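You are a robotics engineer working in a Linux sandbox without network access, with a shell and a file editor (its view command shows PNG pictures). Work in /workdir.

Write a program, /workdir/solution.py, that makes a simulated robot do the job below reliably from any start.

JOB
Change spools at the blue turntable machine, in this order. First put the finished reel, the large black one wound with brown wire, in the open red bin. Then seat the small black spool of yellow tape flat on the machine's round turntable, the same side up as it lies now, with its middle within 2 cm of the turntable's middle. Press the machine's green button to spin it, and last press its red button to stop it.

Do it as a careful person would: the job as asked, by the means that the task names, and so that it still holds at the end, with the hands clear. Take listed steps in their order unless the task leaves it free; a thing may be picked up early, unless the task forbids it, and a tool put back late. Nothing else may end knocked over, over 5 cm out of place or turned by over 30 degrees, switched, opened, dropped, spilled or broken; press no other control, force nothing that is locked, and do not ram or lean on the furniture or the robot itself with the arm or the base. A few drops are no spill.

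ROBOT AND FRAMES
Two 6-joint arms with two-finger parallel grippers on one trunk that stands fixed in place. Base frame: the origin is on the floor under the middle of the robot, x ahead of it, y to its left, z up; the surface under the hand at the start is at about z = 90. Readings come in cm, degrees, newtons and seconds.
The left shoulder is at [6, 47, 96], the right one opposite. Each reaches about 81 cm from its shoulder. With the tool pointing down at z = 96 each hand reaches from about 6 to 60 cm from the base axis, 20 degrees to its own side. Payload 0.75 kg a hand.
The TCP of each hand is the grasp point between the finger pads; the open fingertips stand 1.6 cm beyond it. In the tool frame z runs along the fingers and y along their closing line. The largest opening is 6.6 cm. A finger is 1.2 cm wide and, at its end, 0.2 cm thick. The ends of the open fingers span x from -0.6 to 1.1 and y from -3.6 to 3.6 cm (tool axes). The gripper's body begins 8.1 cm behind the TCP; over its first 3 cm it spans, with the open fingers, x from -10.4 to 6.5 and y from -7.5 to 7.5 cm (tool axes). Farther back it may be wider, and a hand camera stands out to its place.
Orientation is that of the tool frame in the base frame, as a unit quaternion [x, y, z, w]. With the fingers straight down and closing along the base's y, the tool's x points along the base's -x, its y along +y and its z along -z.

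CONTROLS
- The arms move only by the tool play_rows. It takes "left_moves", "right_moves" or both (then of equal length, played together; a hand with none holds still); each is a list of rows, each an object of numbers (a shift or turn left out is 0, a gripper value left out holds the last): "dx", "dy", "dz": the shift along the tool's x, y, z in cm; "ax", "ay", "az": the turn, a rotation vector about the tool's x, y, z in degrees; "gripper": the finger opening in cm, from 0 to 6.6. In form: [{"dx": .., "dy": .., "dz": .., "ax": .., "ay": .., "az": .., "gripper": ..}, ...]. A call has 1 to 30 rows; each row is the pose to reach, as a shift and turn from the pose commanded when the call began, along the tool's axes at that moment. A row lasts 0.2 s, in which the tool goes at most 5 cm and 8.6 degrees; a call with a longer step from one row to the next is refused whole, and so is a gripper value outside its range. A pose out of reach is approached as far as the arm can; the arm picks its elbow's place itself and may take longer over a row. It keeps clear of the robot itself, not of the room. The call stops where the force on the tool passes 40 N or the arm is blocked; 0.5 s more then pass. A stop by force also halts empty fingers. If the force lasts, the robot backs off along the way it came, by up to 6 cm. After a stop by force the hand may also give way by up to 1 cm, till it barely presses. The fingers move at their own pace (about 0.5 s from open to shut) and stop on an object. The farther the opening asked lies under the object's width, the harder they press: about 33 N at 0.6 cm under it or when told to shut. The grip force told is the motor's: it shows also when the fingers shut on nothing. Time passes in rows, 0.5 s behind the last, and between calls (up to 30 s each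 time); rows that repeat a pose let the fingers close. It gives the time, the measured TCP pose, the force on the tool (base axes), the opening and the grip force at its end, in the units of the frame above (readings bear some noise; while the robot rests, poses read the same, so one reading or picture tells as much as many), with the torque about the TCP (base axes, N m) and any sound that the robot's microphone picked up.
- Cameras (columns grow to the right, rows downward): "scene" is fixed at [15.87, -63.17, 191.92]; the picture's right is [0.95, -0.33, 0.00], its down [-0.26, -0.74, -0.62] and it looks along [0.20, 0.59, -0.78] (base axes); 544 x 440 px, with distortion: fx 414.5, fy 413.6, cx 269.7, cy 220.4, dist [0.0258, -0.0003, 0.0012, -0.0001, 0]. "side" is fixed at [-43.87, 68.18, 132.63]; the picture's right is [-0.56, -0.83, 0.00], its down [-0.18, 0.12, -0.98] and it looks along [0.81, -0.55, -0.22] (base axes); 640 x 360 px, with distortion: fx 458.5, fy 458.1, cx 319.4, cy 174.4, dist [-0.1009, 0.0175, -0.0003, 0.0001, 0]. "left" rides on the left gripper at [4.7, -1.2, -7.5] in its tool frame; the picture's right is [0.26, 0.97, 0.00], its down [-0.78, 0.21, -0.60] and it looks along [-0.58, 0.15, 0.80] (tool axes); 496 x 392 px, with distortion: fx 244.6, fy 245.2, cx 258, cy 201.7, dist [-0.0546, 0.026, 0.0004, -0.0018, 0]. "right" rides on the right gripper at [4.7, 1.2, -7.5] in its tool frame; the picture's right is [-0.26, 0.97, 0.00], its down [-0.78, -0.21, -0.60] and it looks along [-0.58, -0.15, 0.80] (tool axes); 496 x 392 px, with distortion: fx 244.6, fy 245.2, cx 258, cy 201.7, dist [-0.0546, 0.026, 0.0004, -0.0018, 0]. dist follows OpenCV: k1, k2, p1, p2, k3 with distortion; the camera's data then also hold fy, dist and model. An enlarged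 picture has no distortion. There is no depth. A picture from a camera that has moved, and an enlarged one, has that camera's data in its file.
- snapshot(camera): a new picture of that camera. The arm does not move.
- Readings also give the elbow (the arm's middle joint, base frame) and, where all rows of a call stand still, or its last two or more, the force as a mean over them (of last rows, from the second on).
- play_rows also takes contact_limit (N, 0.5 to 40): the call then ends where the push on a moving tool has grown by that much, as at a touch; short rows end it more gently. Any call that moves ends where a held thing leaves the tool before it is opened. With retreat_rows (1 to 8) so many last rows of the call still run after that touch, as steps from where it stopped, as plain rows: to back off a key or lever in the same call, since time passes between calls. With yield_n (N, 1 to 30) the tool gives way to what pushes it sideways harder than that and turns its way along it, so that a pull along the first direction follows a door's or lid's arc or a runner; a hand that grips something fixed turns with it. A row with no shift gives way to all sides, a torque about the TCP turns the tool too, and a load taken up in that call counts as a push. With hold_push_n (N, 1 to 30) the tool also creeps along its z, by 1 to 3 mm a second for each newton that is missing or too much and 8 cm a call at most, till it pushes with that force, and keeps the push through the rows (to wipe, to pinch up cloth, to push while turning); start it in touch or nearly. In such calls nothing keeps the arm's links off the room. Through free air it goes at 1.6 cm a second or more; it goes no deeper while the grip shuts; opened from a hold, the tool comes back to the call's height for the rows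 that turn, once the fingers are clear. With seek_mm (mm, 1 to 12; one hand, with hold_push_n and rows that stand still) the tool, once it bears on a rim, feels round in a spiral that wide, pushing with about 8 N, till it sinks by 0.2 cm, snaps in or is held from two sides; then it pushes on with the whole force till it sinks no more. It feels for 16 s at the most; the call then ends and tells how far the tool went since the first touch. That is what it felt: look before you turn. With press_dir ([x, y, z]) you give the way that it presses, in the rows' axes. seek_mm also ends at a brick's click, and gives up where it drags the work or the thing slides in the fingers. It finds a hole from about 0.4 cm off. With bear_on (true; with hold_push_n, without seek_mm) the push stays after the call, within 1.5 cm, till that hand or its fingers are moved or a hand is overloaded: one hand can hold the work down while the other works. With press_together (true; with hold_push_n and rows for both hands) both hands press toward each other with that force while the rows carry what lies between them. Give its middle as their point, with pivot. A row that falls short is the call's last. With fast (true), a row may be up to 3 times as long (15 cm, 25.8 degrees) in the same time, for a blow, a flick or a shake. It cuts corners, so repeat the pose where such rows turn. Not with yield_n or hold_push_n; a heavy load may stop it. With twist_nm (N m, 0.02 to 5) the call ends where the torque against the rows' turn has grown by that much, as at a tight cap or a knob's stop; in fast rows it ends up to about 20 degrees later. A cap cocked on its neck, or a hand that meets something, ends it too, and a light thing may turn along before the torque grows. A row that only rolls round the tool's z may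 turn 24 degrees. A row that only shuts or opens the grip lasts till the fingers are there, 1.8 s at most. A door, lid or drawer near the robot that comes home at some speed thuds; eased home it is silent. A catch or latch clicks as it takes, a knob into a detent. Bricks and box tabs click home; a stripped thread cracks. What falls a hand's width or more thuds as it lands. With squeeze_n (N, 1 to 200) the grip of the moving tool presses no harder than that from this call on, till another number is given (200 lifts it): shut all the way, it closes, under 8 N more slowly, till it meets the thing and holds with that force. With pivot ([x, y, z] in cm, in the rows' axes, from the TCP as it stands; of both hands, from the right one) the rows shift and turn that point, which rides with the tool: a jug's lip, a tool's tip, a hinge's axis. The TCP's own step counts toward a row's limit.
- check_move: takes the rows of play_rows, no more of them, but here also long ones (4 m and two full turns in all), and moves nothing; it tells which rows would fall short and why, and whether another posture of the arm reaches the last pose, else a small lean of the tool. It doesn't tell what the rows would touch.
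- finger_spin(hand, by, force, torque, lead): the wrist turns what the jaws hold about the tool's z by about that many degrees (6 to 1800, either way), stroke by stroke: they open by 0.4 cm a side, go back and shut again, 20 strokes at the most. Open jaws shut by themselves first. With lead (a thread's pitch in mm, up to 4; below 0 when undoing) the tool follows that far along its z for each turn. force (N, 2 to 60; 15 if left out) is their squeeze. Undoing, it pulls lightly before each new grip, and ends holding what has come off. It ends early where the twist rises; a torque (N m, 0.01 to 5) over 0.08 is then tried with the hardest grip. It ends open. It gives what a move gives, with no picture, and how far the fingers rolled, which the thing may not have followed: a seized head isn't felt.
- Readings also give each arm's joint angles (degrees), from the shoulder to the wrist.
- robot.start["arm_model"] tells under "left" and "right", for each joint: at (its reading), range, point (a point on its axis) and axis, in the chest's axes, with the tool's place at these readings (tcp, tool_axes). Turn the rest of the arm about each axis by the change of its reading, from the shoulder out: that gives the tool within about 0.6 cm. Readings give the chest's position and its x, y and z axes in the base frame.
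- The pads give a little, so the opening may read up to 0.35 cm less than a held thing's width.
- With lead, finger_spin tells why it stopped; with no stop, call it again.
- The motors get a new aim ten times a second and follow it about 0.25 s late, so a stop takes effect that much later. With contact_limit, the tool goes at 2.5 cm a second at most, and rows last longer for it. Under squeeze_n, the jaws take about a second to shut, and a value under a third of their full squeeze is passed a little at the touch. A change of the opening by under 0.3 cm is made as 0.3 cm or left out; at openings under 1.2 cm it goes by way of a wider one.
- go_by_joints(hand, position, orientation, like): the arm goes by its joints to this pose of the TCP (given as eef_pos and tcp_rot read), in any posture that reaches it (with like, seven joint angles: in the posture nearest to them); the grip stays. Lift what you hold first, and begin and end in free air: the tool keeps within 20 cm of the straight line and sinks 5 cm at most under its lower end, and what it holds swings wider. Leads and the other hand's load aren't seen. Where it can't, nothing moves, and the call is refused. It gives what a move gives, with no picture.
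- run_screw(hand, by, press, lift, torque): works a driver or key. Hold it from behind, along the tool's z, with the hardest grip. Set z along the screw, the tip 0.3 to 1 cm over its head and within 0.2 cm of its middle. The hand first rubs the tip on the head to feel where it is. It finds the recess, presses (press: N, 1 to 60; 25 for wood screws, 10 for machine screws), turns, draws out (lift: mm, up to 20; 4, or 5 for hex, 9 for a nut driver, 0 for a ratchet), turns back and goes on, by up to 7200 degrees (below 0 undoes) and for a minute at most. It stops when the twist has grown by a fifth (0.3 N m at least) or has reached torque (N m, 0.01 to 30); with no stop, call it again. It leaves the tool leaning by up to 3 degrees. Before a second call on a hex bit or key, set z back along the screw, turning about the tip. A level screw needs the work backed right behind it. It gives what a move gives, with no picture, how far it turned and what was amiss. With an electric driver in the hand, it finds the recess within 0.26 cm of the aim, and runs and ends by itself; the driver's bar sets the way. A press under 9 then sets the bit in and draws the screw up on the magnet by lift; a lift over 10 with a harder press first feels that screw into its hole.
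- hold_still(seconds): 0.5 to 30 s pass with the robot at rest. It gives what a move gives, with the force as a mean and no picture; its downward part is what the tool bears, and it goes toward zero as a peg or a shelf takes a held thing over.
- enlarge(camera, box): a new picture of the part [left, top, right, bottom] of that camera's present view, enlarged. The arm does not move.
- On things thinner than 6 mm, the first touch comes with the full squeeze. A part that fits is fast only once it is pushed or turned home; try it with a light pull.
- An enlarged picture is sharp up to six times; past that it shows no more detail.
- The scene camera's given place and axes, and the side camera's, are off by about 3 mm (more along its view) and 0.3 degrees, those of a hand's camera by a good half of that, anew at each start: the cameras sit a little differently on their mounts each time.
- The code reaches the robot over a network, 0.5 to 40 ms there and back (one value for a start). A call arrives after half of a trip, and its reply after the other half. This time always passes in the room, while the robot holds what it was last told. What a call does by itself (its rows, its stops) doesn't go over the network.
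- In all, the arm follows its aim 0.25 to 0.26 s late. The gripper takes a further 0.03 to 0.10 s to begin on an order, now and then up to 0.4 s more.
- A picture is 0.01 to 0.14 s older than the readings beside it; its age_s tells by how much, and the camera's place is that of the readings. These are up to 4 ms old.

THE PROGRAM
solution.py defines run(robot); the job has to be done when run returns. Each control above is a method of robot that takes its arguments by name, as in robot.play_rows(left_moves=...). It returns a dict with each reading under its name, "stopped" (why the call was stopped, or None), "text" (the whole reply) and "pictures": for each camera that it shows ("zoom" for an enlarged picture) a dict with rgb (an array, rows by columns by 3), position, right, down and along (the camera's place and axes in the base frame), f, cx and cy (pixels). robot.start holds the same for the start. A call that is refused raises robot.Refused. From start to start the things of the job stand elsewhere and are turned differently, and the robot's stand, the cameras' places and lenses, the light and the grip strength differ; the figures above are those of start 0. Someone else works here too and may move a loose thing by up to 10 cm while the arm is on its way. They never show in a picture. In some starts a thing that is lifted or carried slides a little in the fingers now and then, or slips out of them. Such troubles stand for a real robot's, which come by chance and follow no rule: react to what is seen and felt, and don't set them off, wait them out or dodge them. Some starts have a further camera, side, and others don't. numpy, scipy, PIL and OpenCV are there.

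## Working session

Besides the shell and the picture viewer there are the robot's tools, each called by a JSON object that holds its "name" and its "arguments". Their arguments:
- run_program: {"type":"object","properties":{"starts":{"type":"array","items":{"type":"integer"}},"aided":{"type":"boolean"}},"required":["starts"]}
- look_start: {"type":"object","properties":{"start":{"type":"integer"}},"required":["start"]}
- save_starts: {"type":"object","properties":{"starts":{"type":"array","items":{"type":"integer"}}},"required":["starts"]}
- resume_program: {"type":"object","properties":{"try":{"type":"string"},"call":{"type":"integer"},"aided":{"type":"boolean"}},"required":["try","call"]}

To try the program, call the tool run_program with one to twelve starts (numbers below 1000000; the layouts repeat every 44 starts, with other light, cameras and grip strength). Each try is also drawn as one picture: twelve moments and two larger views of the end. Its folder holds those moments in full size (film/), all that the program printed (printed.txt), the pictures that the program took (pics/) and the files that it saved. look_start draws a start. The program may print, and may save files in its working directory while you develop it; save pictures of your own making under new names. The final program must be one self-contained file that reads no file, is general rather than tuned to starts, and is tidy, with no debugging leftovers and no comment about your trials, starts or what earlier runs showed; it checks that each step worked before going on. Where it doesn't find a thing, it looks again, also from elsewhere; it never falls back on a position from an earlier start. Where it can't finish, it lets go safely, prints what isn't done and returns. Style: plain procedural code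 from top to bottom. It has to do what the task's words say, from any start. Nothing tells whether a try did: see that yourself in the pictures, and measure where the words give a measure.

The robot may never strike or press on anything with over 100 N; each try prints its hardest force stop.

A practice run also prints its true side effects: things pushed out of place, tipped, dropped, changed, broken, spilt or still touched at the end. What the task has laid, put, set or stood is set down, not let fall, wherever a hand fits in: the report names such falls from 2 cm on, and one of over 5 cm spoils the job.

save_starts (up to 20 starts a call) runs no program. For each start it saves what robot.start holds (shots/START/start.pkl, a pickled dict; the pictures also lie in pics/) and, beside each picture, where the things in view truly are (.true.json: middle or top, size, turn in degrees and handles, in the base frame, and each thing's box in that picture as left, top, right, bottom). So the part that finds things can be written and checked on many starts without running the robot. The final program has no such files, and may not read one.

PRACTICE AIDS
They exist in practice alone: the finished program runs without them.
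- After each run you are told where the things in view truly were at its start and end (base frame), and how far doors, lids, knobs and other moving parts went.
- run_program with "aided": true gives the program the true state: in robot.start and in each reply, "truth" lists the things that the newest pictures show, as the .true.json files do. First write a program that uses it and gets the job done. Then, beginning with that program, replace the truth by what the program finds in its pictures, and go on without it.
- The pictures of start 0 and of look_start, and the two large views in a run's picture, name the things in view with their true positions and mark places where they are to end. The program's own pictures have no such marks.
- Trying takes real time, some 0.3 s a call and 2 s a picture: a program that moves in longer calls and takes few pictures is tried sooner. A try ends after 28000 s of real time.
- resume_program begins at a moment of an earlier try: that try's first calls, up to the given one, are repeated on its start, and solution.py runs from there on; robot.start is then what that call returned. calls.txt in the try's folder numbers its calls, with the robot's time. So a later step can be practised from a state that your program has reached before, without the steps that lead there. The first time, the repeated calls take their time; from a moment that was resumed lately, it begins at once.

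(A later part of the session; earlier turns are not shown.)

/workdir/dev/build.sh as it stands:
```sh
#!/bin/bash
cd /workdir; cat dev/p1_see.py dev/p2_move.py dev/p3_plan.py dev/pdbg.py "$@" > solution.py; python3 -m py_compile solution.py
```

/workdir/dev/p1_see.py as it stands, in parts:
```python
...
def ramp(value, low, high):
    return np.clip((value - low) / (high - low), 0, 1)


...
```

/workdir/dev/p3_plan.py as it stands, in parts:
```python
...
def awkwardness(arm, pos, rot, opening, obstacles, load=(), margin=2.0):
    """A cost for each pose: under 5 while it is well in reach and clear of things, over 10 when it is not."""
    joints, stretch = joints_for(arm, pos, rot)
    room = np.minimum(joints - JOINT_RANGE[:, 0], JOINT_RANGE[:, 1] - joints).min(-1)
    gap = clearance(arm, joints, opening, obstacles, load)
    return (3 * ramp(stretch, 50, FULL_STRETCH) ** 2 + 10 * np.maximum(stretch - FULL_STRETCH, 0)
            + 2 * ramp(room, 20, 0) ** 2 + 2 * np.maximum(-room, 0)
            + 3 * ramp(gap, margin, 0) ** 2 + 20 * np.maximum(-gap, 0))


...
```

```bash
cd /workdir; python3 - <<'E'
s=open('/workdir/dev/p3_plan.py').read()
s=s.replace('''            + 2 * ramp(room, 20, 0) ** 2 + 2 * np.maximum(-room, 0)
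''','''            + 2 * ramp(room, 20, 0) ** 2 + 2 * np.maximum(-room, 0) + np.abs(joints[..., 3::2]).sum(-1) / 250
''')
open('/workdir/dev/p3_plan.py','w').write(s)
E
dev/build.sh dev/p4_stub.py dev/p5_job.py dev/e9.py; timeout 500 python3 dev/mock.py $(seq 0 31) | grep -v calls; grep -E "^(=====|wall|tipping|binning|shift|TROUBLE|button)|short [1-9]" /tmp/log.txt | awk '{printf "%s%s", ($1=="=====" ? "\n" : " | "), substr($0,1,75)}' | sed 's/  */ /g; s/\([0-9]\.[0-9]\)[0-9]*/\1/g' | cut -c1-330
```

```text
trouble the arm found no free way
trouble the arm found no free way
trouble the arm found no free way
trouble there is no room to stand the reel up
trouble there is no room to stand the reel up
trouble there is no room to stand the reel up
trouble there is no room to stand the reel up
trouble the hand could not line up with the tape
trouble the hand could not line up with the tape
trouble the hand could not line up with the tape

===== 0 | wall grip right 0.0 0.0 [0.2 2.9 3.2 ] | tipping [ 40. -22. 90.] 30.0 cost 0.5 jump 8.4 crowd 0.2 lift 0.8 | binning 0.0 15.0 0.0 0.0 1.8 [ 1.0 5.3 90.1 143.9 0.4 0.9 1 | shift left 30.0 0.1 2.7 | button 0.0 50.0 0.6 | button 0.0 50.0 0.6
===== 1 | wall grip right 0.0 1.1 [ 0.2 -2.9 3.2 ] | tipping [ 34. -23. 90.] -120.0 cost 2.1 jump 14.3 crowd 1.3 lift 0.6 | binning 0.0 0.0 0.0 0.0 1.6 [ 0.1 1. 1.9 2.8 0.5 1.8 8.4 49.7 | shift left 30.0 0.4 2.6 | button 0.0 50.0 0.6 | button 0.0 50.0 0.6
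===== 2 | wall grip right 35.0 2.8 [ 2.0 -2.9 2.9] | tipping [ 37. -19. 90.] 0.0 cost 0.5 jump 11.3 crowd 1.0 lift 0.1 | binning 0.0 0.0 -14.0 0.0 6.4 [ 0.3 0.7 1.5 3.3 15.6 19.4 9 | shift left 30.0 1.8 2.7 | travel left [ 59.8 35.0 106.8] h 108.0 0.0 0.0 short 1.5 gap 0.8 [-13 | button 0.0 50.0 0.6 | button 0.0 50.0 0.6
===== 3 | wall grip right 45.0 4.5 [2.5 2.9 2.6 ] | tipping [45. -1. 90.] 15.0 cost 2.0 jump 8.1 crowd 8.5 lift 2.9 | travel right [ 14.9 -62.5 110. ] h 108.0 0.0 0.0 short 1.0 gap 1.4 [-6 | binning 0.0 0.0 0.0 0.0 1.0 [115.2 182.3 259.5 342.9 120.7 48.1 2. | shift left 30.0 0.3 3.7 | button 0.0 50.0 0.6 | button 0.0 50.0 0.6
===== 4 | wall grip right 35.0 2.3 [ 2.0 -2.9 2.9] | tipping [ 49. -17. 90.] -30.0 cost 0.7 jump 11.8 crowd 6.7 lift 3.9 | binning 180.0 0.0 14.0 0.0 6.2 [ 49.9 1.7 1.7 2.6 44.9 107.5 1 | shift left 52.0 1.0 6.6 | button 0.0 50.0 0.6 | button 0.0 50.0 0.6
===== 5 | wall grip right 20.0 1.4 [1.2 2.9 3.2] | tipping [ 51. -57. 90.] -30.0 cost 0.5 jump 10.5 crowd 1.4 lift 1.4 | binning 0.0 0.0 0.0 0.0 0.9 [ 17.8 63.4 135.5 196.4 1.6 0.7 1. | shift left 58.0 28.7 5.9 | button 0.0 50.0 0.6 | button 0.0 50.0 0.6
===== 6 | wall grip right 35.0 2.6 [ 2.0 -2.9 2.9] | tipping [ 56. -13. 90.] -15.0 cost 0.9 jump 10.4 crowd 8.4 lift 2.8 | binning 0.0 0.0 0.0 0.0 0.7 [121.2 48.5 2.0 2.4 115.7 183.0 259. | shift left 40.0 0.1 5.2 | button 0.0 50.0 0.6 | button 0.0 50.0 0.6
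===== 7 | wall grip right 0.0 0.7 [ 0.2 -2.9 3.2 ] | tipping [ 34. -13. 90.] -105.0 cost 1.9 jump 18.8 crowd 0.9 lift 2.9 | binning 0.0 0.0 0.0 0.0 0.6 [ 0.9 1.0 1.9 2.8 1.1 4.6 63. | shift left 40.0 1.0 3.1 | button 0.0 50.0 0.6 | button 0.0 50.0 0.6
===== 8 | wall grip right 0.0 0.9 [0.2 2.9 3.2 ] | tipping [ 34. -25. 90.] 105.0 cost 1.7 jump 13.8 crowd 1.0 lift 0.0 | binning 180.0 0.0 0.0 0.0 0.8 [ 0.5 1.6 7.3 42.6 0.1 0.9 1.8 2 | shift left 46.0 3.9 3.7 | travel left [ 59.7 35.0 106.6] h 108.0 0.0 0.0 short 3.4 gap -0.4 [-1 | TROUBLE the arm found no free way | travel lef
===== 9 | wall grip right 20.0 1.3 [1.2 2.9 3.2] | tipping [ 34. -12. 90.] 15.0 cost 0.5 jump 9.6 crowd 0.4 lift 0.0 | binning 180.0 30.0 0.0 0.0 4.9 [ 7.3 51.9 122.6 182.2 1.1 0.8 | shift left 30.0 0.1 2.5 | button 0.0 50.0 0.6 | button 0.0 50.0 0.6
===== 10 | wall grip right 0.0 0.0 [0.2 2.9 3.2 ] | tipping [ 34. -16. 90.] 30.0 cost 0.5 jump 8.4 crowd 1.3 lift 0.4 | binning 0.0 0.0 0.0 0.0 0.7 [ 0.8 4.7 82.8 134.9 0.3 0.9 1. | shift left 30.0 0.0 2.7 | button 0.0 50.0 0.6 | button 0.0 50.0 0.6
===== 11 | wall grip right 20.0 1.8 [ 1.2 -2.9 3.2] | tipping [ 52. -42. 90.] -45.0 cost 0.5 jump 9.2 crowd 1.6 lift 0.2 | binning 180.0 0.0 0.0 0.0 0.6 [ 1.6 0.7 1.5 3.2 12.8 63.8 13 | shift left 30.0 0.0 2.5 | button 0.0 50.0 0.6 | button 0.0 50.0 0.6
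===== 12 | wall grip right 0.0 0.1 [0.2 2.9 3.2 ] | tipping [ 34. -19. 90.] 60.0 cost 0.5 jump 9.1 crowd 0.3 lift 0.3 | binning 0.0 0.0 0.0 0.0 1.0 [ 0.6 3.2 45.6 111.9 0.1 0.9 1. | shift left 30.0 0.0 2.7 | button 0.0 50.0 0.6 | button 0.0 50.0 0.6
===== 13 | wall grip right 20.0 1.5 [1.2 2.9 3.2] | tipping [ 34. -12. 90.] 15.0 cost 0.5 jump 9.4 crowd 0.5 lift 0.0 | binning 0.0 30.0 0.0 0.0 4.0 [ 7.3 52.0 122.7 182.3 1.1 0.8 1 | shift left 30.0 0.7 2.5 | button 0.0 50.0 0.6 | button 0.0 50.0 0.6
===== 14 | wall grip right 35.0 2.8 [2.0 2.9 2.9] | tipping [ 44. -19. 90.] 0.0 cost 0.6 jump 11.6 crowd 3.6 lift 0.1 | binning 180.0 15.0 0.0 1.5 3.8 [ 10.4 71.7 144.2 205.3 2.2 0.8 | shift left 40.0 0.1 5.2 | button 0.0 50.0 0.6 | button 0.0 50.0 0.6
===== 15 | wall grip right 0.0 1.1 [ 0.2 -2.9 3.2 ] | tipping [ 34. -33. 90.] -150.0 cost 0.8 jump 12.5 crowd 1.4 lift 0.2 | binning 180.0 15.0 -7.0 0.0 4.1 [ 0.1 1.0 1.9 2.8 0.5 1.3 3.3 | shift left 30.0 0.0 2.5 | button 0.0 50.0 0.6 | button 0.0 50.0 0.6
===== 16 | wall grip right 20.0 1.4 [1.2 2.9 3.2] | tipping [ 34. -10. 90.] 15.0 cost 0.5 jump 10.1 crowd 0.9 lift 0.1 | binning 180.0 0.0 0.0 0.0 0.8 [ 11.0 64.5 136.5 197.2 1.7 0.7 | shift left 46.0 4.5 3.7 | travel left [ 59.7 35.0 106.6] h 112.0 0.0 0.0 short 2.2 gap -0.2 [-1 | button 0.0 50.0 0.6 | button 0.0 50.0 0.6
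===== 17 | wall grip right 0.0 0.2 [ 0.2 -2.9 3.2 ] | tipping [ 39. -24. 90.] -90.0 cost 1.0 jump 10.5 crowd 0.6 lift 0.4 | binning 0.0 15.0 0.0 0.0 2.3 [ 0.2 0.9 1.8 2.8 0.6 3.3 45 | shift left 40.0 2.3 3.7 | button 0.0 50.0 0.6 | button 0.0 50.0 0.6
===== 18 | wall grip right 20.0 1.3 [1.2 2.9 3.2] | tipping [ 34. -12. 90.] 15.0 cost 0.5 jump 9.9 crowd 0.7 lift 0.0 | binning 0.0 0.0 0.0 0.0 1.1 [ 7.3 52.1 122.7 182.3 1.1 0.8 1. | shift left 30.0 0.5 2.5 | travel left [ 59.8 45. 106.8] h 112.0 0.0 0.0 short 1.1 gap 0.8 [-3. | button 0.0 50.0 0.6 | button 0.0 50.0 0.6
===== 19 | wall grip right 0.0 0.0 [ 0.2 -2.9 3.2 ] | tipping [ 34. -11. 90.] -15.0 cost 0.5 jump 8.3 crowd 0.3 lift 2.9 | binning 180.0 0.0 0.0 0.0 0.6 [ 1.4 0.7 1.5 3.2 10.7 58.4 12 | shift left 30.0 0.6 2.6 | button 0.0 50.0 0.6 | button 0.0 50.0 0.6
===== 20 | wall grip right 20.0 1.3 [1.2 2.9 3.2] | tipping [ 34. -11. 90.] 15.0 cost 0.5 jump 9.7 crowd 0.3 lift 0.1 | binning 0.0 0.0 0.0 0.0 0.6 [ 9.2 58.3 129.6 189.8 1.4 0.8 1. | shift left 30.0 0.4 2.6 | button 0.0 50.0 0.6 | button 0.0 50.0 0.6
===== 21 | wall grip right 0.0 1.0 [ 0.2 -2.9 3.2 ] | tipping [ 34. -31. 90.] 150.0 cost 2.2 jump 16.0 crowd 0.9 lift 0.4 | binning 0.0 0.0 0.0 0.0 0.6 [ 0.5 1.3 3.3 17.5 0.1 1.0 1.9 2.8 | shift left 30.0 0.7 2.7 | button 0.0 50.0 0.6 | button 0.0 50.0 0.6
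===== 22 | wall grip right 45.0 3.4 [ 2.5 -2.9 2.6 ] | tipping [ 39. -14. 90.] -45.0 cost 15.9 jump 28.4 crowd 6.3 lift 7.9 | TROUBLE there is no room to stand the reel up | wall grip right 45.0 3.4 [ 2.5 -2.9 2.6 ] | tipping [ 39. -14. 90.] -45.0 cost 15.9 jump 28.4 crowd 6.3 lift 7.9 | TROUBLE there is no room to stand the ree
===== 23 | wall grip right 35.0 2.4 [ 2.0 -2.9 2.9] | tipping [34. -8. 90.] 45.0 cost 2.3 jump 12.7 crowd 3.1 lift 5.6 | binning 0.0 0.0 0.0 0.0 0.8 [ 2.9 1.2 1.8 2.7 2.9 65.4 125. | shift left 30.0 0.0 2.6 | button 0.0 50.0 0.6 | button 0.0 50.0 0.6
===== 24 | wall grip right 0.0 0.0 [0.2 2.9 3.2 ] | tipping [ 34. -19. 90.] 30.0 cost 0.5 jump 8.5 crowd 0.2 lift 0.3 | binning 0.0 0.0 0.0 0.0 0.8 [ 0.6 3.2 45.3 111.7 0.1 0.9 1. | shift left 30.0 0.0 2.7 | button 0.0 50.0 0.6 | button 0.0 50.0 0.6
===== 25 | wall grip left 20.0 2.2 [ 1.2 -2.9 3.2] | tipping [ 34. -10. 90.] -60.0 cost 2.0 jump 12.6 crowd 2.8 lift 4.1 | binning 180.0 0.0 -7.0 0.0 3.4 [ 1.9 47.6 106.4 155.4 1.7 0.9 | shift left 30.0 0.0 2.6 | button 0.0 50.0 0.6 | button 0.0 50.0 0.6
===== 26 | wall grip right 0.0 0.8 [ 0.2 -2.9 3.2 ] | tipping [ 44. -55. 90.] -150.0 cost 1.1 jump 11.7 crowd 1.8 lift 0.0 | binning 180.0 0.0 -14.0 0.0 5.5 [ 0.1 0.9 1.8 2.8 0.5 2.7 | shift left 46.0 141.4 4.8 | TROUBLE the hand could not line up with the tape | shift left 46.0 141.4 4.8 | TROUBLE the hand could not line up wit
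===== 27 | wall grip right 20.0 1.3 [1.2 2.9 3.2] | tipping [ 34. -13. 90.] 15.0 cost 0.5 jump 10.0 crowd 0.6 lift 0.0 | binning 180.0 0.0 0.0 0.0 0.9 [ 5.5 30.3 115.7 174.8 0.8 0.8 | shift left 30.0 0.3 2.7 | button 0.0 50.0 0.6 | button 0.0 50.0 0.6
===== 28 | wall grip right 0.0 0.0 [0.2 2.9 3.2 ] | tipping [ 34. -26. 90.] 45.0 cost 0.6 jump 8.8 crowd 0.2 lift 0.1 | binning 180.0 0.0 0.0 0.0 0.8 [ 0.5 1.5 5.1 35.9 0.1 0.9 1.8 2 | shift left 52.0 9.7 4.7 | travel left [ 59.7 25.0 106.5] h 112.0 0.0 0.0 short 1.4 gap -0.1 [-2 | button 0.0 50.0 0.6 | button 0.0 50.0 0.6
===== 29 | wall grip left 35.0 2.3 [2.0 2.9 2.9] | tipping [ 39. -16. 90.] 15.0 cost 1.0 jump 16.6 crowd 1.4 lift 7.6 | binning 0.0 -15.0 21.0 1.5 15.7 [ 1.7 3.7 11.2 37.9 1.6 1.7 2.1 | shift left 46.0 3.9 3.7 | button 0.0 50.0 0.6 | button 0.0 50.0 0.6
===== 30 | wall grip right 20.0 1.3 [ 1.2 -2.9 3.2] | tipping [ 34. -16. 90.] 0.0 cost 0.5 jump 10.3 crowd 0.9 lift 2.8 | binning 180.0 0.0 0.0 0.0 0.8 [ 0.3 0.8 1.6 2.8 2.3 5.7 9 | shift left 40.0 0.3 3.1 | button 0.0 50.0 0.6 | button 0.0 50.0 0.6
===== 31 | wall grip right 0.0 0.8 [0.2 2.9 3.2 ] | tipping [ 34. -13. 90.] 120.0 cost 3.2 jump 14.5 crowd 0.6 lift 1.3 | binning 180.0 0.0 0.0 0.0 0.8 [ 1.1 6.3 84.0 130.4 0.9 0.9 | shift left 40.0 3.4 3.1 | travel left [ 59.7 35.0 106.7] h 108.0 0.0 0.0 short 2.5 gap 0.5 [-13 | button 0.0 50.0 0.6 | button 0.0 50.0 0.6
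```

{"name": "run_program", "arguments": {"starts": [10,1,9,2], "aided": true}}

```text
start 10: the program ran to its end; ended at 171 s after 148 calls; force stops 0; side effects: none; picture: runs/016_start10/film.png
truly, at the start (base frame, cm): welding wire reel middle [30.5, -15.3, 93.0], turned -160.0 degrees; finished parts bin middle [39.5, -31.2, 93.7], turned -82.0 degrees; label tape middle [28.0, -2.8, 91.4], turned 161.0 degrees; wheel balancer table top top [60.0, 35.0, 101.7], turned -90.0 degrees; wheel balancer start button middle [31.2, 21.4, 95.0], slid to -0.0 (shut 0.0, open 0.4); wheel balancer stop button middle [31.2, 16.6, 95.0], slid to -0.0 (shut 0.0, open 0.4); wheel balancer table middle [60.0, 35.0, 101.1], turned to 0.0 degrees (shut 0.0, open 360.0); aero bench drawer middle [43.3, -30.0, 77.3], slid to 0.0 (shut 0.0, open 35.1)
truly, at the end (base frame, cm): welding wire reel middle [38.9, -31.1, 95.4], turned -173.0 degrees; finished parts bin middle [39.5, -31.2, 93.7], turned -82.0 degrees; label tape middle [60.3, 35.0, 103.1], turned -138.0 degrees; wheel balancer table top top [60.0, 35.0, 101.7], turned -90.0 degrees; wheel balancer start button middle [31.2, 21.4, 95.0], slid to -0.0 (shut 0.0, open 0.4); wheel balancer stop button middle [31.2, 16.6, 95.0], slid to -0.0 (shut 0.0, open 0.4)
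truly, parts that move: wheel balancer start button slides from 0 (shut) to 4 (open) mm: -0 at the start, -0 to -0 on the way, -0 at the end; wheel balancer stop button slides from 0 (shut) to 4 (open) mm: -0 at the start, -0 to -0 on the way, -0 at the end; wheel balancer table turns from 0 (shut) to 360 (open) degrees: 0 at the start, 0 to 0 on the way, 0 at the end; aero bench drawer slides from 0 (shut) to 351 (open) mm: 0 at the start, 0 to 0 on the way, 0 at the end

start 1: the program ran to its end; ended at 207 s after 165 calls; force stops 0; side effects: none; picture: runs/016_start1/film.png
truly, at the start (base frame, cm): welding wire reel middle [42.8, -13.9, 93.0], turned 132.0 degrees; finished parts bin middle [49.0, -32.7, 93.7], turned -11.0 degrees; label tape middle [38.2, 7.7, 91.4], turned -79.0 degrees; wheel balancer table top top [60.0, 40.0, 101.7], turned -90.0 degrees; wheel balancer start button middle [31.2, 26.4, 95.0], slid to -0.0 (shut 0.0, open 0.4); wheel balancer stop button middle [31.2, 21.6, 95.0], slid to -0.0 (shut 0.0, open 0.4); wheel balancer table middle [60.0, 40.0, 101.1], turned to 0.0 degrees (shut 0.0, open 360.0)
truly, at the end (base frame, cm): welding wire reel middle [49.2, -34.2, 95.3], turned 79.0 degrees; finished parts bin middle [49.1, -33.4, 93.7], turned -10.0 degrees; label tape middle [60.3, 40.2, 103.1], turned 138.0 degrees; wheel balancer table top top [60.0, 40.0, 101.7], turned 150.0 degrees; wheel balancer start button middle [31.2, 26.4, 95.0], slid to -0.0 (shut 0.0, open 0.4); wheel balancer stop button middle [31.2, 21.6, 95.0], slid to -0.0 (shut 0.0, open 0.4)
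truly, parts that move: wheel balancer start button slides from 0 (shut) to 4 (open) mm: -0 at the start, -0 to 3.8 on the way, -0 at the end; wheel balancer stop button slides from 0 (shut) to 4 (open) mm: -0 at the start, -0 to 3.6 on the way, -0 at the end; wheel balancer table turns from 0 (shut) to 360 (open) degrees: 0 at the start, 0 to 2399.9 on the way, 2399.9 at the end; aero bench drawer slides from 0 (shut) to 351 (open) mm: 0 at the start, 0 to 0 on the way, 0 at the end
trouble the fingers did not get round the tape

start 9: the program ran to its end; ended at 173 s after 147 calls; force stops 0; side effects: none; picture: runs/016_start9/film.png
truly, at the start (base frame, cm): welding wire reel middle [39.2, -6.8, 93.0], turned 112.0 degrees; finished parts bin middle [60.6, -29.4, 93.7], turned 61.0 degrees; label tape middle [51.1, 7.3, 91.4], turned 73.0 degrees; wheel balancer table top top [60.0, 45.0, 101.7], turned -90.0 degrees; wheel balancer start button middle [31.2, 31.4, 95.0], slid to -0.0 (shut 0.0, open 0.4); wheel balancer stop button middle [31.2, 26.6, 95.0], slid to -0.0 (shut 0.0, open 0.4); wheel balancer table middle [60.0, 45.0, 101.1], turned to 0.0 degrees (shut 0.0, open 360.0)
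truly, at the end (base frame, cm): welding wire reel middle [60.1, -29.5, 95.3], turned -31.0 degrees; finished parts bin middle [60.6, -29.4, 93.7], turned 61.0 degrees; label tape middle [60.2, 45.0, 103.1], turned -8.0 degrees; wheel balancer table top top [60.0, 45.0, 101.7], turned 150.0 degrees; wheel balancer start button middle [31.2, 31.4, 95.0], slid to -0.0 (shut 0.0, open 0.4); wheel balancer stop button middle [31.2, 26.6, 95.0], slid to -0.0 (shut 0.0, open 0.4); wing model middle [37.0, -95.2, 92.0], turned -90.0 degrees
truly, parts that move: wheel balancer start button slides from 0 (shut) to 4 (open) mm: -0 at the start, -0 to 4 on the way, -0 at the end; wheel balancer stop button slides from 0 (shut) to 4 (open) mm: -0 at the start, -0 to 3.7 on the way, -0 at the end; wheel balancer table turns from 0 (shut) to 360 (open) degrees: 0 at the start, 0 to 2399.9 on the way, 2399.9 at the end; aero bench drawer slides from 0 (shut) to 351 (open) mm: 0 at the start, 0 to 0 on the way, 0 at the end

start 2: the program crashed; ended at 292 s after 211 calls; force stops 1, the hardest at 51 N; side effects: balancer stop is still touched; balancer start is still touched; picture: runs/016_start2/film.png
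truly, at the start (base frame, cm): welding wire reel middle [54.4, -8.0, 93.0], turned 16.0 degrees; finished parts bin middle [59.4, -26.1, 93.7], turned 21.0 degrees; label tape middle [41.7, 2.5, 91.4], turned 36.0 degrees; wheel balancer table top top [60.0, 35.0, 101.7], turned -90.0 degrees; wheel balancer start button middle [31.2, 21.4, 95.0], slid to -0.0 (shut 0.0, open 0.4); wheel balancer stop button middle [31.2, 16.6, 95.0], slid to -0.0 (shut 0.0, open 0.4); wheel balancer table middle [60.0, 35.0, 101.1], turned to 0.0 degrees (shut 0.0, open 360.0); aero bench drawer middle [43.3, -30.0, 77.3], slid to 0.0 (shut 0.0, open 35.1)
truly, at the end (base frame, cm): welding wire reel middle [37.3, -19.1, 95.0], turned 42.0 degrees; finished parts bin middle [57.3, -26.9, 93.7], turned 21.0 degrees; label tape middle [59.9, 35.9, 103.1], turned 13.0 degrees; wheel balancer table top top [60.0, 35.0, 101.7], turned -90.0 degrees; wheel balancer start button middle [31.3, 21.4, 95.0], slid to 0.03 (shut 0.0, open 0.4); wheel balancer stop button middle [31.2, 16.6, 95.0], slid to -0.0 (shut 0.0, open 0.4); wheel balancer table middle [60.0, 35.0, 101.1], turned to 0.1 degrees (shut 0.0, open 360.0)
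truly, parts that move: wheel balancer start button slides from 0 (shut) to 4 (open) mm: -0 at the start, -0 to 0.3 on the way, 0.3 at the end; wheel balancer stop button slides from 0 (shut) to 4 (open) mm: -0 at the start, -0 to -0 on the way, -0 at the end; wheel balancer table turns from 0 (shut) to 360 (open) degrees: 0 at the start, 0 to 0.1 on the way, 0.1 at the end; aero bench drawer slides from 0 (shut) to 351 (open) mm: 0 at the start, 0 to 0 on the way, 0 at the end
trouble the reel did not go into the bin
trouble the reel did not go into the bin
trouble the reel did not go into the bin
trouble the fingers did not get round the tape
Traceback (most recent call last):
  File "solution.py", line 931, in run
    move(arm, P - [5, 0, 0], R, grip=OPEN)
    ~~~~^^^^^^^^^^^^^^^^^^^^^^^^^^^^^^^^^^
  File "solution.py", line 415, in move
    raise Trouble("the hand met something")
<run_path>.Trouble: the hand met something
```

```bash
cd /workdir; ls runs/016_start10 runs/016_start10/pics | head -70 | tr '\n' ' '; echo; cut -c1-190 runs/016_start10/log.txt
```

```text
runs/016_start10: calls.txt film film.png log.txt pics printed.txt solution.py  runs/016_start10/pics: 000_left.json 000_left.png 000_right.json 000_right.png 000_scene.json 000_scene.png 000_side.json 000_side.png 008_scene.json 008_scene.png 009_zoom.json 009_zoom.png 014_right.json 014_right.png 018_right.json 018_right.png 021_zoom.json 021_zoom.png 024_right.json 024_right.png 025_zoom.json 025_zoom.png 029_right.json 029_right.png 034_zoom.json 034_zoom.png 036_zoom.json 036_zoom.png 038_zoom.json 038_zoom.png 040_zoom.json 040_zoom.png 043_zoom.json 043_zoom.png 044_right.json 044_right.png 049_scene.json 049_scene.png 050_zoom.json 050_zoom.png 053_right.json 053_right.png 054_zoom.json 054_zoom.png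 058_right.json 058_right.png 061_right.json 061_right.png 063_zoom.json 063_zoom.png 067_right.json 067_right.png 068_zoom.json 068_zoom.png 071_right.json 071_right.png 073_zoom.json 073_zoom.png 078_zoom.json 078_zoom.png 
mount left [0.17 0.03 0.19] 0.98
  renew left [ 0.01 -0.01 -0.03] [-0.    0.   -0.07 -0.    0.07 -0.  ]
mount right [-0.11  0.09 -0.2 ] 0.93
  renew right [0.   0.02 0.  ] [ 0.05  0.    0.   -0.12  0.    0.01]
  travel left [ 15.01  62.61 110.02] h 90.0 7.0 0.0 short 0.0 gap 7.2 [ 60. -22. 101.  -0. 101.   0.]
  renew left [-0.01  0.   -0.01] [ 0.04 -0.05  0.01 -0.06 -0.06  0.03]
  travel right [ 15.01 -62.57 110.02] h 90.0 0.0 0.0 short 0.0 gap 7.2 [-60. -22. 101.   0. 101.  -0.]
  renew right [-0.03 -0.01 -0.01] [ 0.1   0.02 -0.03  0.    0.01  0.1 ]
TRUE {'reel': ([30.5, -15.3, 93.0], -160.0, 0), 'tape': ([28.0, -2.8, 91.4], 161.0, 0), 'bin': ([39.5, -31.2, 93.7], -82.0, 0)}
wall grip right 0.0 0.01250522957004008 [0.27 2.9  3.2 ]
  travel right [ 32.74 -17.16 102.6 ] h 104.0 0.0 15.0 short 0.0 gap 4.9 [48. 19. 75.  0. 86.  3.]
  move right [ 32.74 -17.16 102.6 ] err [ 0.15  0.13 -0.21] [-0.1 -0.1 -0.2] [-6.7, -6.6, -4.2] 48.1
  seen reel [ 30.96 -16.4   92.78] 0 lean [ 3.   -0.29  0.  ] 0.89
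  move right [ 33.25 -17.76  98.42] err [ 0.16 -0.1  -0.1 ] [ 0.  -0.   0.3] [0.4, 1.2, 5.6] 45.8
  move right [ 33.25 -17.76  98.42] err [ 0.14 -0.12 -0.18] [ 0.  -0.   0.3] [-2.3, -2.9, 2.3] 45.8
  move right [ 33.25 -17.76  98.42] err [ 0.11 -0.14 -0.03] [-0.2 -0.  -0.2] [-9.8, -12.1, -4.7] 45.8
  seen reel [ 30.99 -15.87  92.95] 0 lean [ 3.25 -0.3  -0.  ] 0.99
  move right [ 33.23 -17.71  96.16] err [ 0.    0.04 -0.04] [ 0.1  0.1 -0.2] [1.9, 0.0, 7.2] 44.8
   PEEK in ('weld', 30.5, -15.3, 93.0, -160.0, 0) ('fini', 39.5, -31.2, 93.7, -82.0, 0) ('labe', 28.0, -2.8, 91.4, 161.0, 0)
  grip 0 3.8 25.6 [ 33.26 -17.67  96.07]
  move right [ 33.26 -17.67  98.07] err [-0.05  0.07 -0.27] [-0.6  0.2 -0. ] [2.4, 2.0, -10.1] 45.7
  load [0.31 3.03 3.03] [-0.01 -0.01 -1.  ] 0.98
   PEEK up ('weld', 30.4, -15.1, 94.8, -161.0, 1) ('fini', 39.5, -31.2, 93.7, -82.0, 0) ('labe', 28.0, -2.8, 91.4, 161.0, 0)
tipping [ 34. -16.  90.] 30.0 cost 0.5 jump 8.4 crowd 1.3 lift 0.5
  load [0.36 3.02 3.05] [-0.02 -0.02 -1.  ] 0.83
  move right [ 31.36 -14.88  99.56] err [-0.03 -0.03  0.21] [-0.1 -0.3  0.2] [-0.3, 0.7, 5.1] 38.4
  STOP stopped in row 6 (right hand): the force on the tool changed by as much as was asked; the commanded pose now l [-0.4, 0.1, -1.9]
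  lower 3.5991837183336317 [-0.04  0.23 -0.63] [-0.4, 0.1, -1.9]
  STOP stopped in row 4 (right hand): the force on the tool changed by as much as was asked; the commanded pose now l [-0.2, -3.1, 0.4]
  lower 3.5991837183336317 [ 0.    0.3  -0.62] [-0.2, -3.1, 0.4]
   PEEK down ('weld', 33.2, -16.2, 95.3, -109.0, 82) ('fini', 39.5, -31.2, 93.7, -82.0, 0) ('labe', 28.0, -2.8, 91.4, 161.0, 0)
  move right [ 30.88 -14.45  99.64] err [-0.04  0.02  0.09] [ 0.1 -0.3  0.2] [1.8, 1.7, 0.7] 38.4
   PEEK out ('weld', 32.6, -15.9, 94.9, -106.0, 89) ('fini', 39.5, -31.2, 93.7, -82.0, 0) ('labe', 28.0, -2.8, 91.4, 161.0, 0)
  move right [ 30.2  -14.28  99.44] err [-0.01  0.05  0.42] [ 0.4 -0.4  0.2] [0.2, -11.8, 2.2] 38.4
   PEEK out ('weld', 32.6, -15.9, 94.9, -106.0, 89) ('fini', 39.5, -31.2, 93.7, -82.0, 0) ('labe', 28.0, -2.8, 91.4, 161.0, 0)
  move right [ 29.43 -14.07  99.34] err [0.01 0.03 0.19] [ 0.3 -0.2  0.1] [-0.3, -12.6, 3.4] 38.5
   PEEK out ('weld', 32.6, -15.9, 94.9, -106.0, 89) ('fini', 39.5, -31.2, 93.7, -82.0, 0) ('labe', 28.0, -2.8, 91.4, 161.0, 0)
  move right [ 27.01 -13.44  99.64] err [-0.02 -0.01  0.03] [-0.9 -0.2  0.1] [0.5, -13.0, 2.3] 39.0
   PEEK out ('weld', 32.6, -15.9, 94.9, -106.0, 89) ('fini', 39.5, -31.2, 93.7, -82.0, 0) ('labe', 28.0, -2.8, 91.4, 161.0, 0)
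  seen reel [ 33.46 -15.39  96.28] 165 lean [ 3.66  1.21 -0.04] 0.87
  travel right [ 15.01 -62.57 110.02] h 108.0 0.0 0.0 short 0.7 gap 2.2 [-60. -22. 101.   0. 101.  -0.]
  renew right [-0.03  0.04  0.03] [ 0.02  0.08  0.01 -0.   -0.09  0.01]
TRUE {'reel': ([32.6, -15.9, 94.9], -106.0, 89), 'tape': ([28.0, -2.8, 91.4], 161.0, 0), 'bin': ([39.5, -31.2, 93.7], -82.0, 0)}
binning 0.0 0.0 0.0 0.0 0.7 [  0.78   4.1   76.6  129.24   0.23   0.91   1.78   2.76]
  travel right [ 39.85 -31.15 109.2 ] h 90.0 0.0 7.0 short 0.0 gap 7.2 [25. 14. 69.  0. 97. 17.]
  move right [ 39.85 -31.15 109.2 ] err [ 0.08 -0.07  0.25] [-0.1 -0.6 -0.2] [5.5, 2.7, -2.4] 50.0
  seen bin [ 39.24 -32.32  93.88] 6 lean [ 2.69 -1.56  0.  ] 0.98
  travel right [ 32.69 -15.56 106.2 ] h 90.0 0.0 0.0 short 0.0 gap 4.6 [ 50.  24.  62.  -1.  97. -25.]
  move right [ 32.69 -15.56 106.2 ] err [-0.01  0.05 -0.07] [-0.   0.1  0.2] [-10.6, -12.7, -7.8] 51.1
  seen reel [ 33.34 -16.6   94.78] 163 lean [ 2.89 -0.92 -0.02] 0.73
  move right [ 33.32 -16.23 102.07] err [ 0.29 -0.44 -0.08] [-0.4 -0.3 -0.6] [13.0, 15.2, 3.3] 48.7
  move right [ 33.32 -16.23 102.07] err [-0.04  0.12 -0.07] [ 0.3  0.1 -0.3] [-9.2, -12.9, -5.1] 48.7
  seen reel [ 33.16 -16.36  94.71] 163 lean [ 2.91 -0.86 -0.02] 0.86
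  move right [ 33.25 -16.02  99.12] err [-0.09 -0.08 -0.24] [ 0.   0.6 -0.2] [2.0, 0.2, 6.5] 47.3
   PEEK in ('weld', 32.6, -15.9, 94.9, -106.0, 89) ('fini', 39.5, -31.2, 93.7, -82.0, 0) ('labe', 28.0, -2.8, 91.4, 161.0, 0)
  grip 0 5.97 25.5 [ 33.16 -16.1   98.84]
  move right [ 33.16 -16.1  100.84] err [ 0.02  0.09 -0.18] [-0.2 -0.   0.2] [2.4, 3.0, -11.2] 48.0
  load [ 0.35 -0.08  4.02] [-0.    1.    0.02] 0.78
   PEEK up ('weld', 32.6, -15.8, 96.8, -105.0, 90) ('fini', 39.5, -31.2, 93.7, -82.0, 0) ('labe', 28.0, -2.8, 91.4, 161.0, 0)
  travel right [ 40.01 -31.55 109.33] h 112.0 0.0 0.0 short 0.0 gap 1.5 [ 25.  16.  66.  -2. 100.  19.]
  load [ 0.41 -0.05  4.03] [0.   1.   0.01] 0.68
  move right [ 40.06 -31.5  108.96] err [-0.04  0.03 -0.06] [ 0.1  0.  -0.3] [18.1, 7.4, 5.8] 49.8
bin change 0.0045789485 15143.422
  move right [ 40.02 -31.47 108.2 ] err [-0.01  0.02  0.01] [ 0.  -0.1  0.1] [17.2, 8.1, 5.8] 49.3
  lower 8.0 [-0.02  0.07 -8.15] [0.6, -0.6, 3.8]
  STOP stopped in row 8 (right hand): the force on the tool changed by as much as was asked; the commanded pose now l [-7.0, -4.6, -5.6]
  lower 11.5 [-0.06  0.02 -9.62] [-7.0, -4.6, -5.6]
   PEEK bin ('weld', 39.3, -31.1, 95.4, -173.0, 90) ('fini', 39.5, -31.2, 93.7, -82.0, 0) ('labe', 28.0, -2.8, 91.4, 161.0, 0)
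  grip 6.6 6.61 0.0 [ 39.92 -31.46  99.29]
  move right [ 40.03 -31.44 105.28] err [ 0.06 -0.08  0.94] [ 0.1 -0.3 -0.2] [1.7, 1.0, -8.1] 47.7
   PEEK bin ('weld', 38.9, -31.1, 95.4, -173.0, 90) ('fini', 39.5, -31.2, 93.7, -82.0, 0) ('labe', 28.0, -2.8, 91.4, 161.0, 0)
  travel right [ 15.01 -62.57 110.02] h 90.0 7.0 0.0 short 0.0 gap 4.2 [-60. -22. 101.   0. 101.  -0.]
  renew right [-0.06  0.   -0.07] [ 0.1   0.02 -0.15  0.06  0.03  0.11]
TRUE {'reel': ([38.9, -31.1, 95.4], -173.0, 90), 'tape': ([28.0, -2.8, 91.4], 161.0, 0), 'bin': ([39.5, -31.2, 93.7], -82.0, 0)}
shift left 30.0 0.04407415251608686 2.72284502543916
  travel left [26.38  1.66 99.12] h 104.0 0.0 25.0 short 0.0 gap 3.0 [-65.  21.  85.  -4.  44.   7.]
  move left [26.38  1.66 99.12] err [ 0.3  -0.   -0.16] [ 0.2 -0.4  0.2] [-5.1, 9.7, -1.4] 44.7
  seen tape [27.75 -2.8  91.73] 0 lean [ 1.99 -2.15  0.  ] 0.99
  move left [27.08  0.04 95.89] err [ 0.1   0.2  -0.28] [0.6 0.  0.3] [-2.8, 2.7, 5.4] 44.9
  move left [27.08  0.04 95.89] err [ 0.08  0.01 -0.18] [ 0.  -0.1 -0.1] [5.7, -11.9, -1.6] 44.9
  seen tape [28.15 -2.51 91.74] 0 lean [ 1.93 -2.12  0.  ] 0.98
  move left [27.2   0.07 93.  ] err [ 0.09 -0.07  0.09] [-0.3 -0.1 -0.1] [-0.8, 0.0, 6.6] 43.9
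  move left [28.09 -2.37 93.  ] err [-0.09  0.08 -0.13] [ 0.1  0.1 -0. ] [-6.6, 15.2, -1.4] 46.4
   PEEK in ('weld', 38.9, -31.1, 95.4, -173.0, 90) ('fini', 39.5, -31.2, 93.7, -82.0, 0) ('labe', 28.0, -2.8, 91.4, 161.0, 0)
  grip 0 6.16 26.0 [28.01 -2.37 92.87]
  move left [28.01 -2.37 94.87] err [ 0.02 -0.01 -0.37] [0.5 0.4 0.3] [1.2, -1.8, -10.3] 47.0
  load [ 0.38 -0.09  1.06] [-0.5   0.   -0.87] 0.9
   PEEK up ('weld', 38.9, -31.1, 95.4, -173.0, 90) ('fini', 39.5, -31.2, 93.7, -82.0, 0) ('labe', 27.9, -2.9, 93.0, 161.0, 0)
offset [0.14 0.29 0.  ]
  travel left [ 60.    35.32 106.86] h 112.0 7.0 7.0 short 0.0 gap 1.4 [-12.  31.  54.  -1.  66.  -2.]
  load [0.59 0.   1.52] [-0.5  -0.   -0.87] 0.74
  move left [ 59.9   35.33 106.71] err [ 0.17 -0.   -0.18] [0.  0.2 0.1] [23.7, -5.6, 5.3] 53.1
  move left [ 60.07  35.33 105.83] err [-0.11  0.08  0.12] [-0.  -0.1  0.1] [24.9, -4.9, 5.5] 52.9
  STOP stopped in row 8 (left hand): the force on the tool changed by as much as was asked; the commanded pose now li [2.4, 0.1, 2.1]
  lower 4 [-0.08  0.09 -1.61] [2.4, 0.1, 2.1]
   PEEK down ('weld', 38.9, -31.1, 95.4, -173.0, 90) ('fini', 39.5, -31.2, 93.7, -82.0, 0) ('labe', 60.3, 35.1, 103.2, -138.0, 2)
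  grip 6.6 6.61 0.2 [ 59.99  35.41 104.92]
  move left [ 57.48  35.87 109.22] err [-0.3   0.04  1.64] [-0.3 -2.2 -0.2] [6.2, -0.1, -5.6] 52.2
   PEEK free ('weld', 38.9, -31.1, 95.4, -173.0, 90) ('fini', 39.5, -31.2, 93.7, -82.0, 0) ('labe', 60.3, 35.0, 103.1, -138.0, 0)
  travel left [ 15.01  62.61 110.02] h 90.0 15.0 0.0 short 0.0 gap 4.4 [ 60. -22. 101.  -0. 101.   0.]
  renew left [-0.01 -0.02 -0.01] [ 0.07 -0.02 -0.01 -0.06 -0.07  0.06]
TRUE {'reel': ([38.9, -31.1, 95.4], -173.0, 90), 'tape': ([60.3, 35.0, 103.1], -138.0, 0), 'bin': ([39.5, -31.2, 93.7], -82.0, 0)}
button 0.0 50.0 0.6918271815181478
  travel left [24.7 21.4 96.3] h 108.0 0.0 15.0 short 0.0 gap 4.7 [ -83.    3.  123.   59.   63. -115.]
  move left [24.7 21.4 96.3] err [-0.11 -0.29 -0.02] [-0.3  0.1 -0.7] [1.1, 3.6, 3.4] 29.0
  move left [24.7 21.4 96.3] err [-0.06  0.02  0.02] [ 0.3 -0.1 -0.1] [2.5, -1.4, 3.9] 29.0
  move left [27.7 21.4 96.3] err [-0.23 -0.29  0.03] [-0.8 -0.1  0.4] [-4.4, 10.1, 0.8] 29.5
  move left [27.7 21.4 96.3] err [ 0.06 -0.26 -0.01] [-0.6  0.2 -0. ] [1.2, -12.6, -3.1] 29.5
  move left [27.7 21.4 96.3] err [ 0.09 -0.07  0.04] [ 0.2 -0.1 -0.1] [3.2, -11.7, -4.7] 29.5
  grip 0 0.0 20.2 [27.8  21.46 96.34]
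   PEEK  ('weld', 38.9, -31.1, 95.4, -173.0, 90) ('fini', 39.5, -31.2, 93.7, -82.0, 0) ('labe', 60.3, 35.0, 103.1, -138.0, 0)
  STOP stopped in row 13 (left hand): the force on the tool changed by as much as was asked; the commanded pose now l [-1.8, 5.1, 1.0]
pressed [ 0.55 -0.16  0.  ] [-1.8, 5.1, 1.0] 1.0, -0.0001], [-0.0001, 0.0001, 1.0]]
stopped in row 13 (left hand): the force on the tool changed by as much as was asked; the commanded pose now lies on the row's line, as far along as the tool got
   PEEK  ('weld', 38.9, -31.1, 95.4, -173.0, 90) ('fini', 39.5, -31.2, 93.7, -82.0, 0) ('labe', 60.3, 35.0, 103.1, -138.0, 0)
  move left [24.7 21.4 96.3] err [0.2  0.04 0.02] [ 0.2 -0.1 -0.2] [4.1, -14.1, -3.8] 29.0
[('wheel balancer start button', -0.0), ('wheel balancer stop button', -0.0), ('wheel balancer table', 0.0)]
, 101.8, -0.3]
right_elbow: [0.31, -37.21, 124.42]
chest position: [0.01, 0.02, 96.02]
chest axes: [[1.0, 0.0, 0.0], [0.0, 1.0, 0.0], [0.0, 0.0, 1.0]]
[('wheel balancer start button', -0.0), ('wheel balancer stop button', -0.0), ('wheel balancer table', 0.0)]
, 101.8, -0.3]
right_elbow: [0.31, -37.21, 124.42]
chest position: [0.01, 0.02, 96.02]
chest axes: [[1.0, 0.0, 0.0], [0.0, 1.0, 0.0], [0.0, 0.0, 1.0]]
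[('wheel balancer start button', -0.0), ('wheel balancer stop button', -0.0), ('wheel balancer table', 0.0)]
, 101.8, -0.3]
right_elbow: [0.31, -37.21, 124.42]
chest position: [0.01, 0.02, 96.02]
chest axes: [[1.0, 0.0, 0.0], [0.0, 1.0, 0.0], [0.0, 0.0, 1.0]]
button 0.0 50.0 0.685240094459266
  travel left [24.7 16.6 96.3] h 90.0 0.0 0.0 short 0.0 gap 4.6 [ -84.   11.  113.   58.   64. -114.]
  move left [24.7 16.6 96.3] err [-0.02 -0.13 -0.05] [-0.5  0.3  0.2] [-2.4, 4.5, 2.2] 33.3
  move left [27.7 16.6 96.3] err [-0.03 -0.11  0.1 ] [-0.5 -0.1  0. ] [-2.8, 8.7, 2.1] 33.7
  grip 0 0.0 20.6 [27.79 16.43 96.38]
   PEEK  ('weld', 38.9, -31.1, 95.4, -173.0, 90) ('fini', 39.5, -31.2, 93.7, -82.0, 0) ('labe', 60.3, 35.0, 103.1, -138.0, 0)
  STOP stopped in row 14 (left hand): the force on the tool changed by as much as was asked; the commanded pose now l [-1.5, 3.5, 1.8]
pressed [ 0.63 -0.12 -0.01] [-1.5, 3.5, 1.8] .0], [0.0, 1.0, 0.0], [0.0, 0.0, 1.0]]
stopped in row 14 (left hand): the force on the tool changed by as much as was asked; the commanded pose now lies on the row's line, as far along as the tool got
   PEEK  ('weld', 38.9, -31.1, 95.4, -173.0, 90) ('fini', 39.5, -31.2, 93.7, -82.0, 0) ('labe', 60.3, 35.0, 103.1, -138.0, 0)
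  move left [24.7 16.6 96.3] err [ 0.07 -0.03 -0.02] [ 0.3  0.1 -0.1] [3.2, -14.3, -4.6] 33.3
[('wheel balancer start button', -0.0), ('wheel balancer stop button', -0.0), ('wheel balancer table', 0.0)]
, 101.8, -0.2]
right_elbow: [0.31, -37.21, 124.42]
chest position: [0.01, 0.02, 96.02]
chest axes: [[1.0, 0.0, 0.0], [0.0, 1.0, 0.0], [0.0, 0.0, 1.0]]
[('wheel balancer start button', -0.0), ('wheel balancer stop button', -0.0), ('wheel balancer table', 0.0)]
, 101.8, -0.2]
right_elbow: [0.31, -37.21, 124.42]
chest position: [0.01, 0.02, 96.02]
chest axes: [[1.0, 0.0, 0.0], [0.0, 1.0, 0.0], [0.0, 0.0, 1.0]]
[('wheel balancer start button', -0.0), ('wheel balancer stop button', -0.0), ('wheel balancer table', 0.0)]
, 101.8, -0.2]
right_elbow: [0.31, -37.21, 124.42]
chest position: [0.01, 0.02, 96.02]
chest axes: [[1.0, 0.0, 0.0], [0.0, 1.0, 0.0], [0.0, 0.0, 1.0]]
  travel left [ 15.01  62.61 110.02] h 104.0 15.0 7.0 short 0.0 gap 3.0 [ 60. -22. 101.  -0. 101.   0.]
  renew left [ 0.02  0.08 -0.01] [-0.03 -0.04  0.01 -0.04  0.19 -0.03]
```

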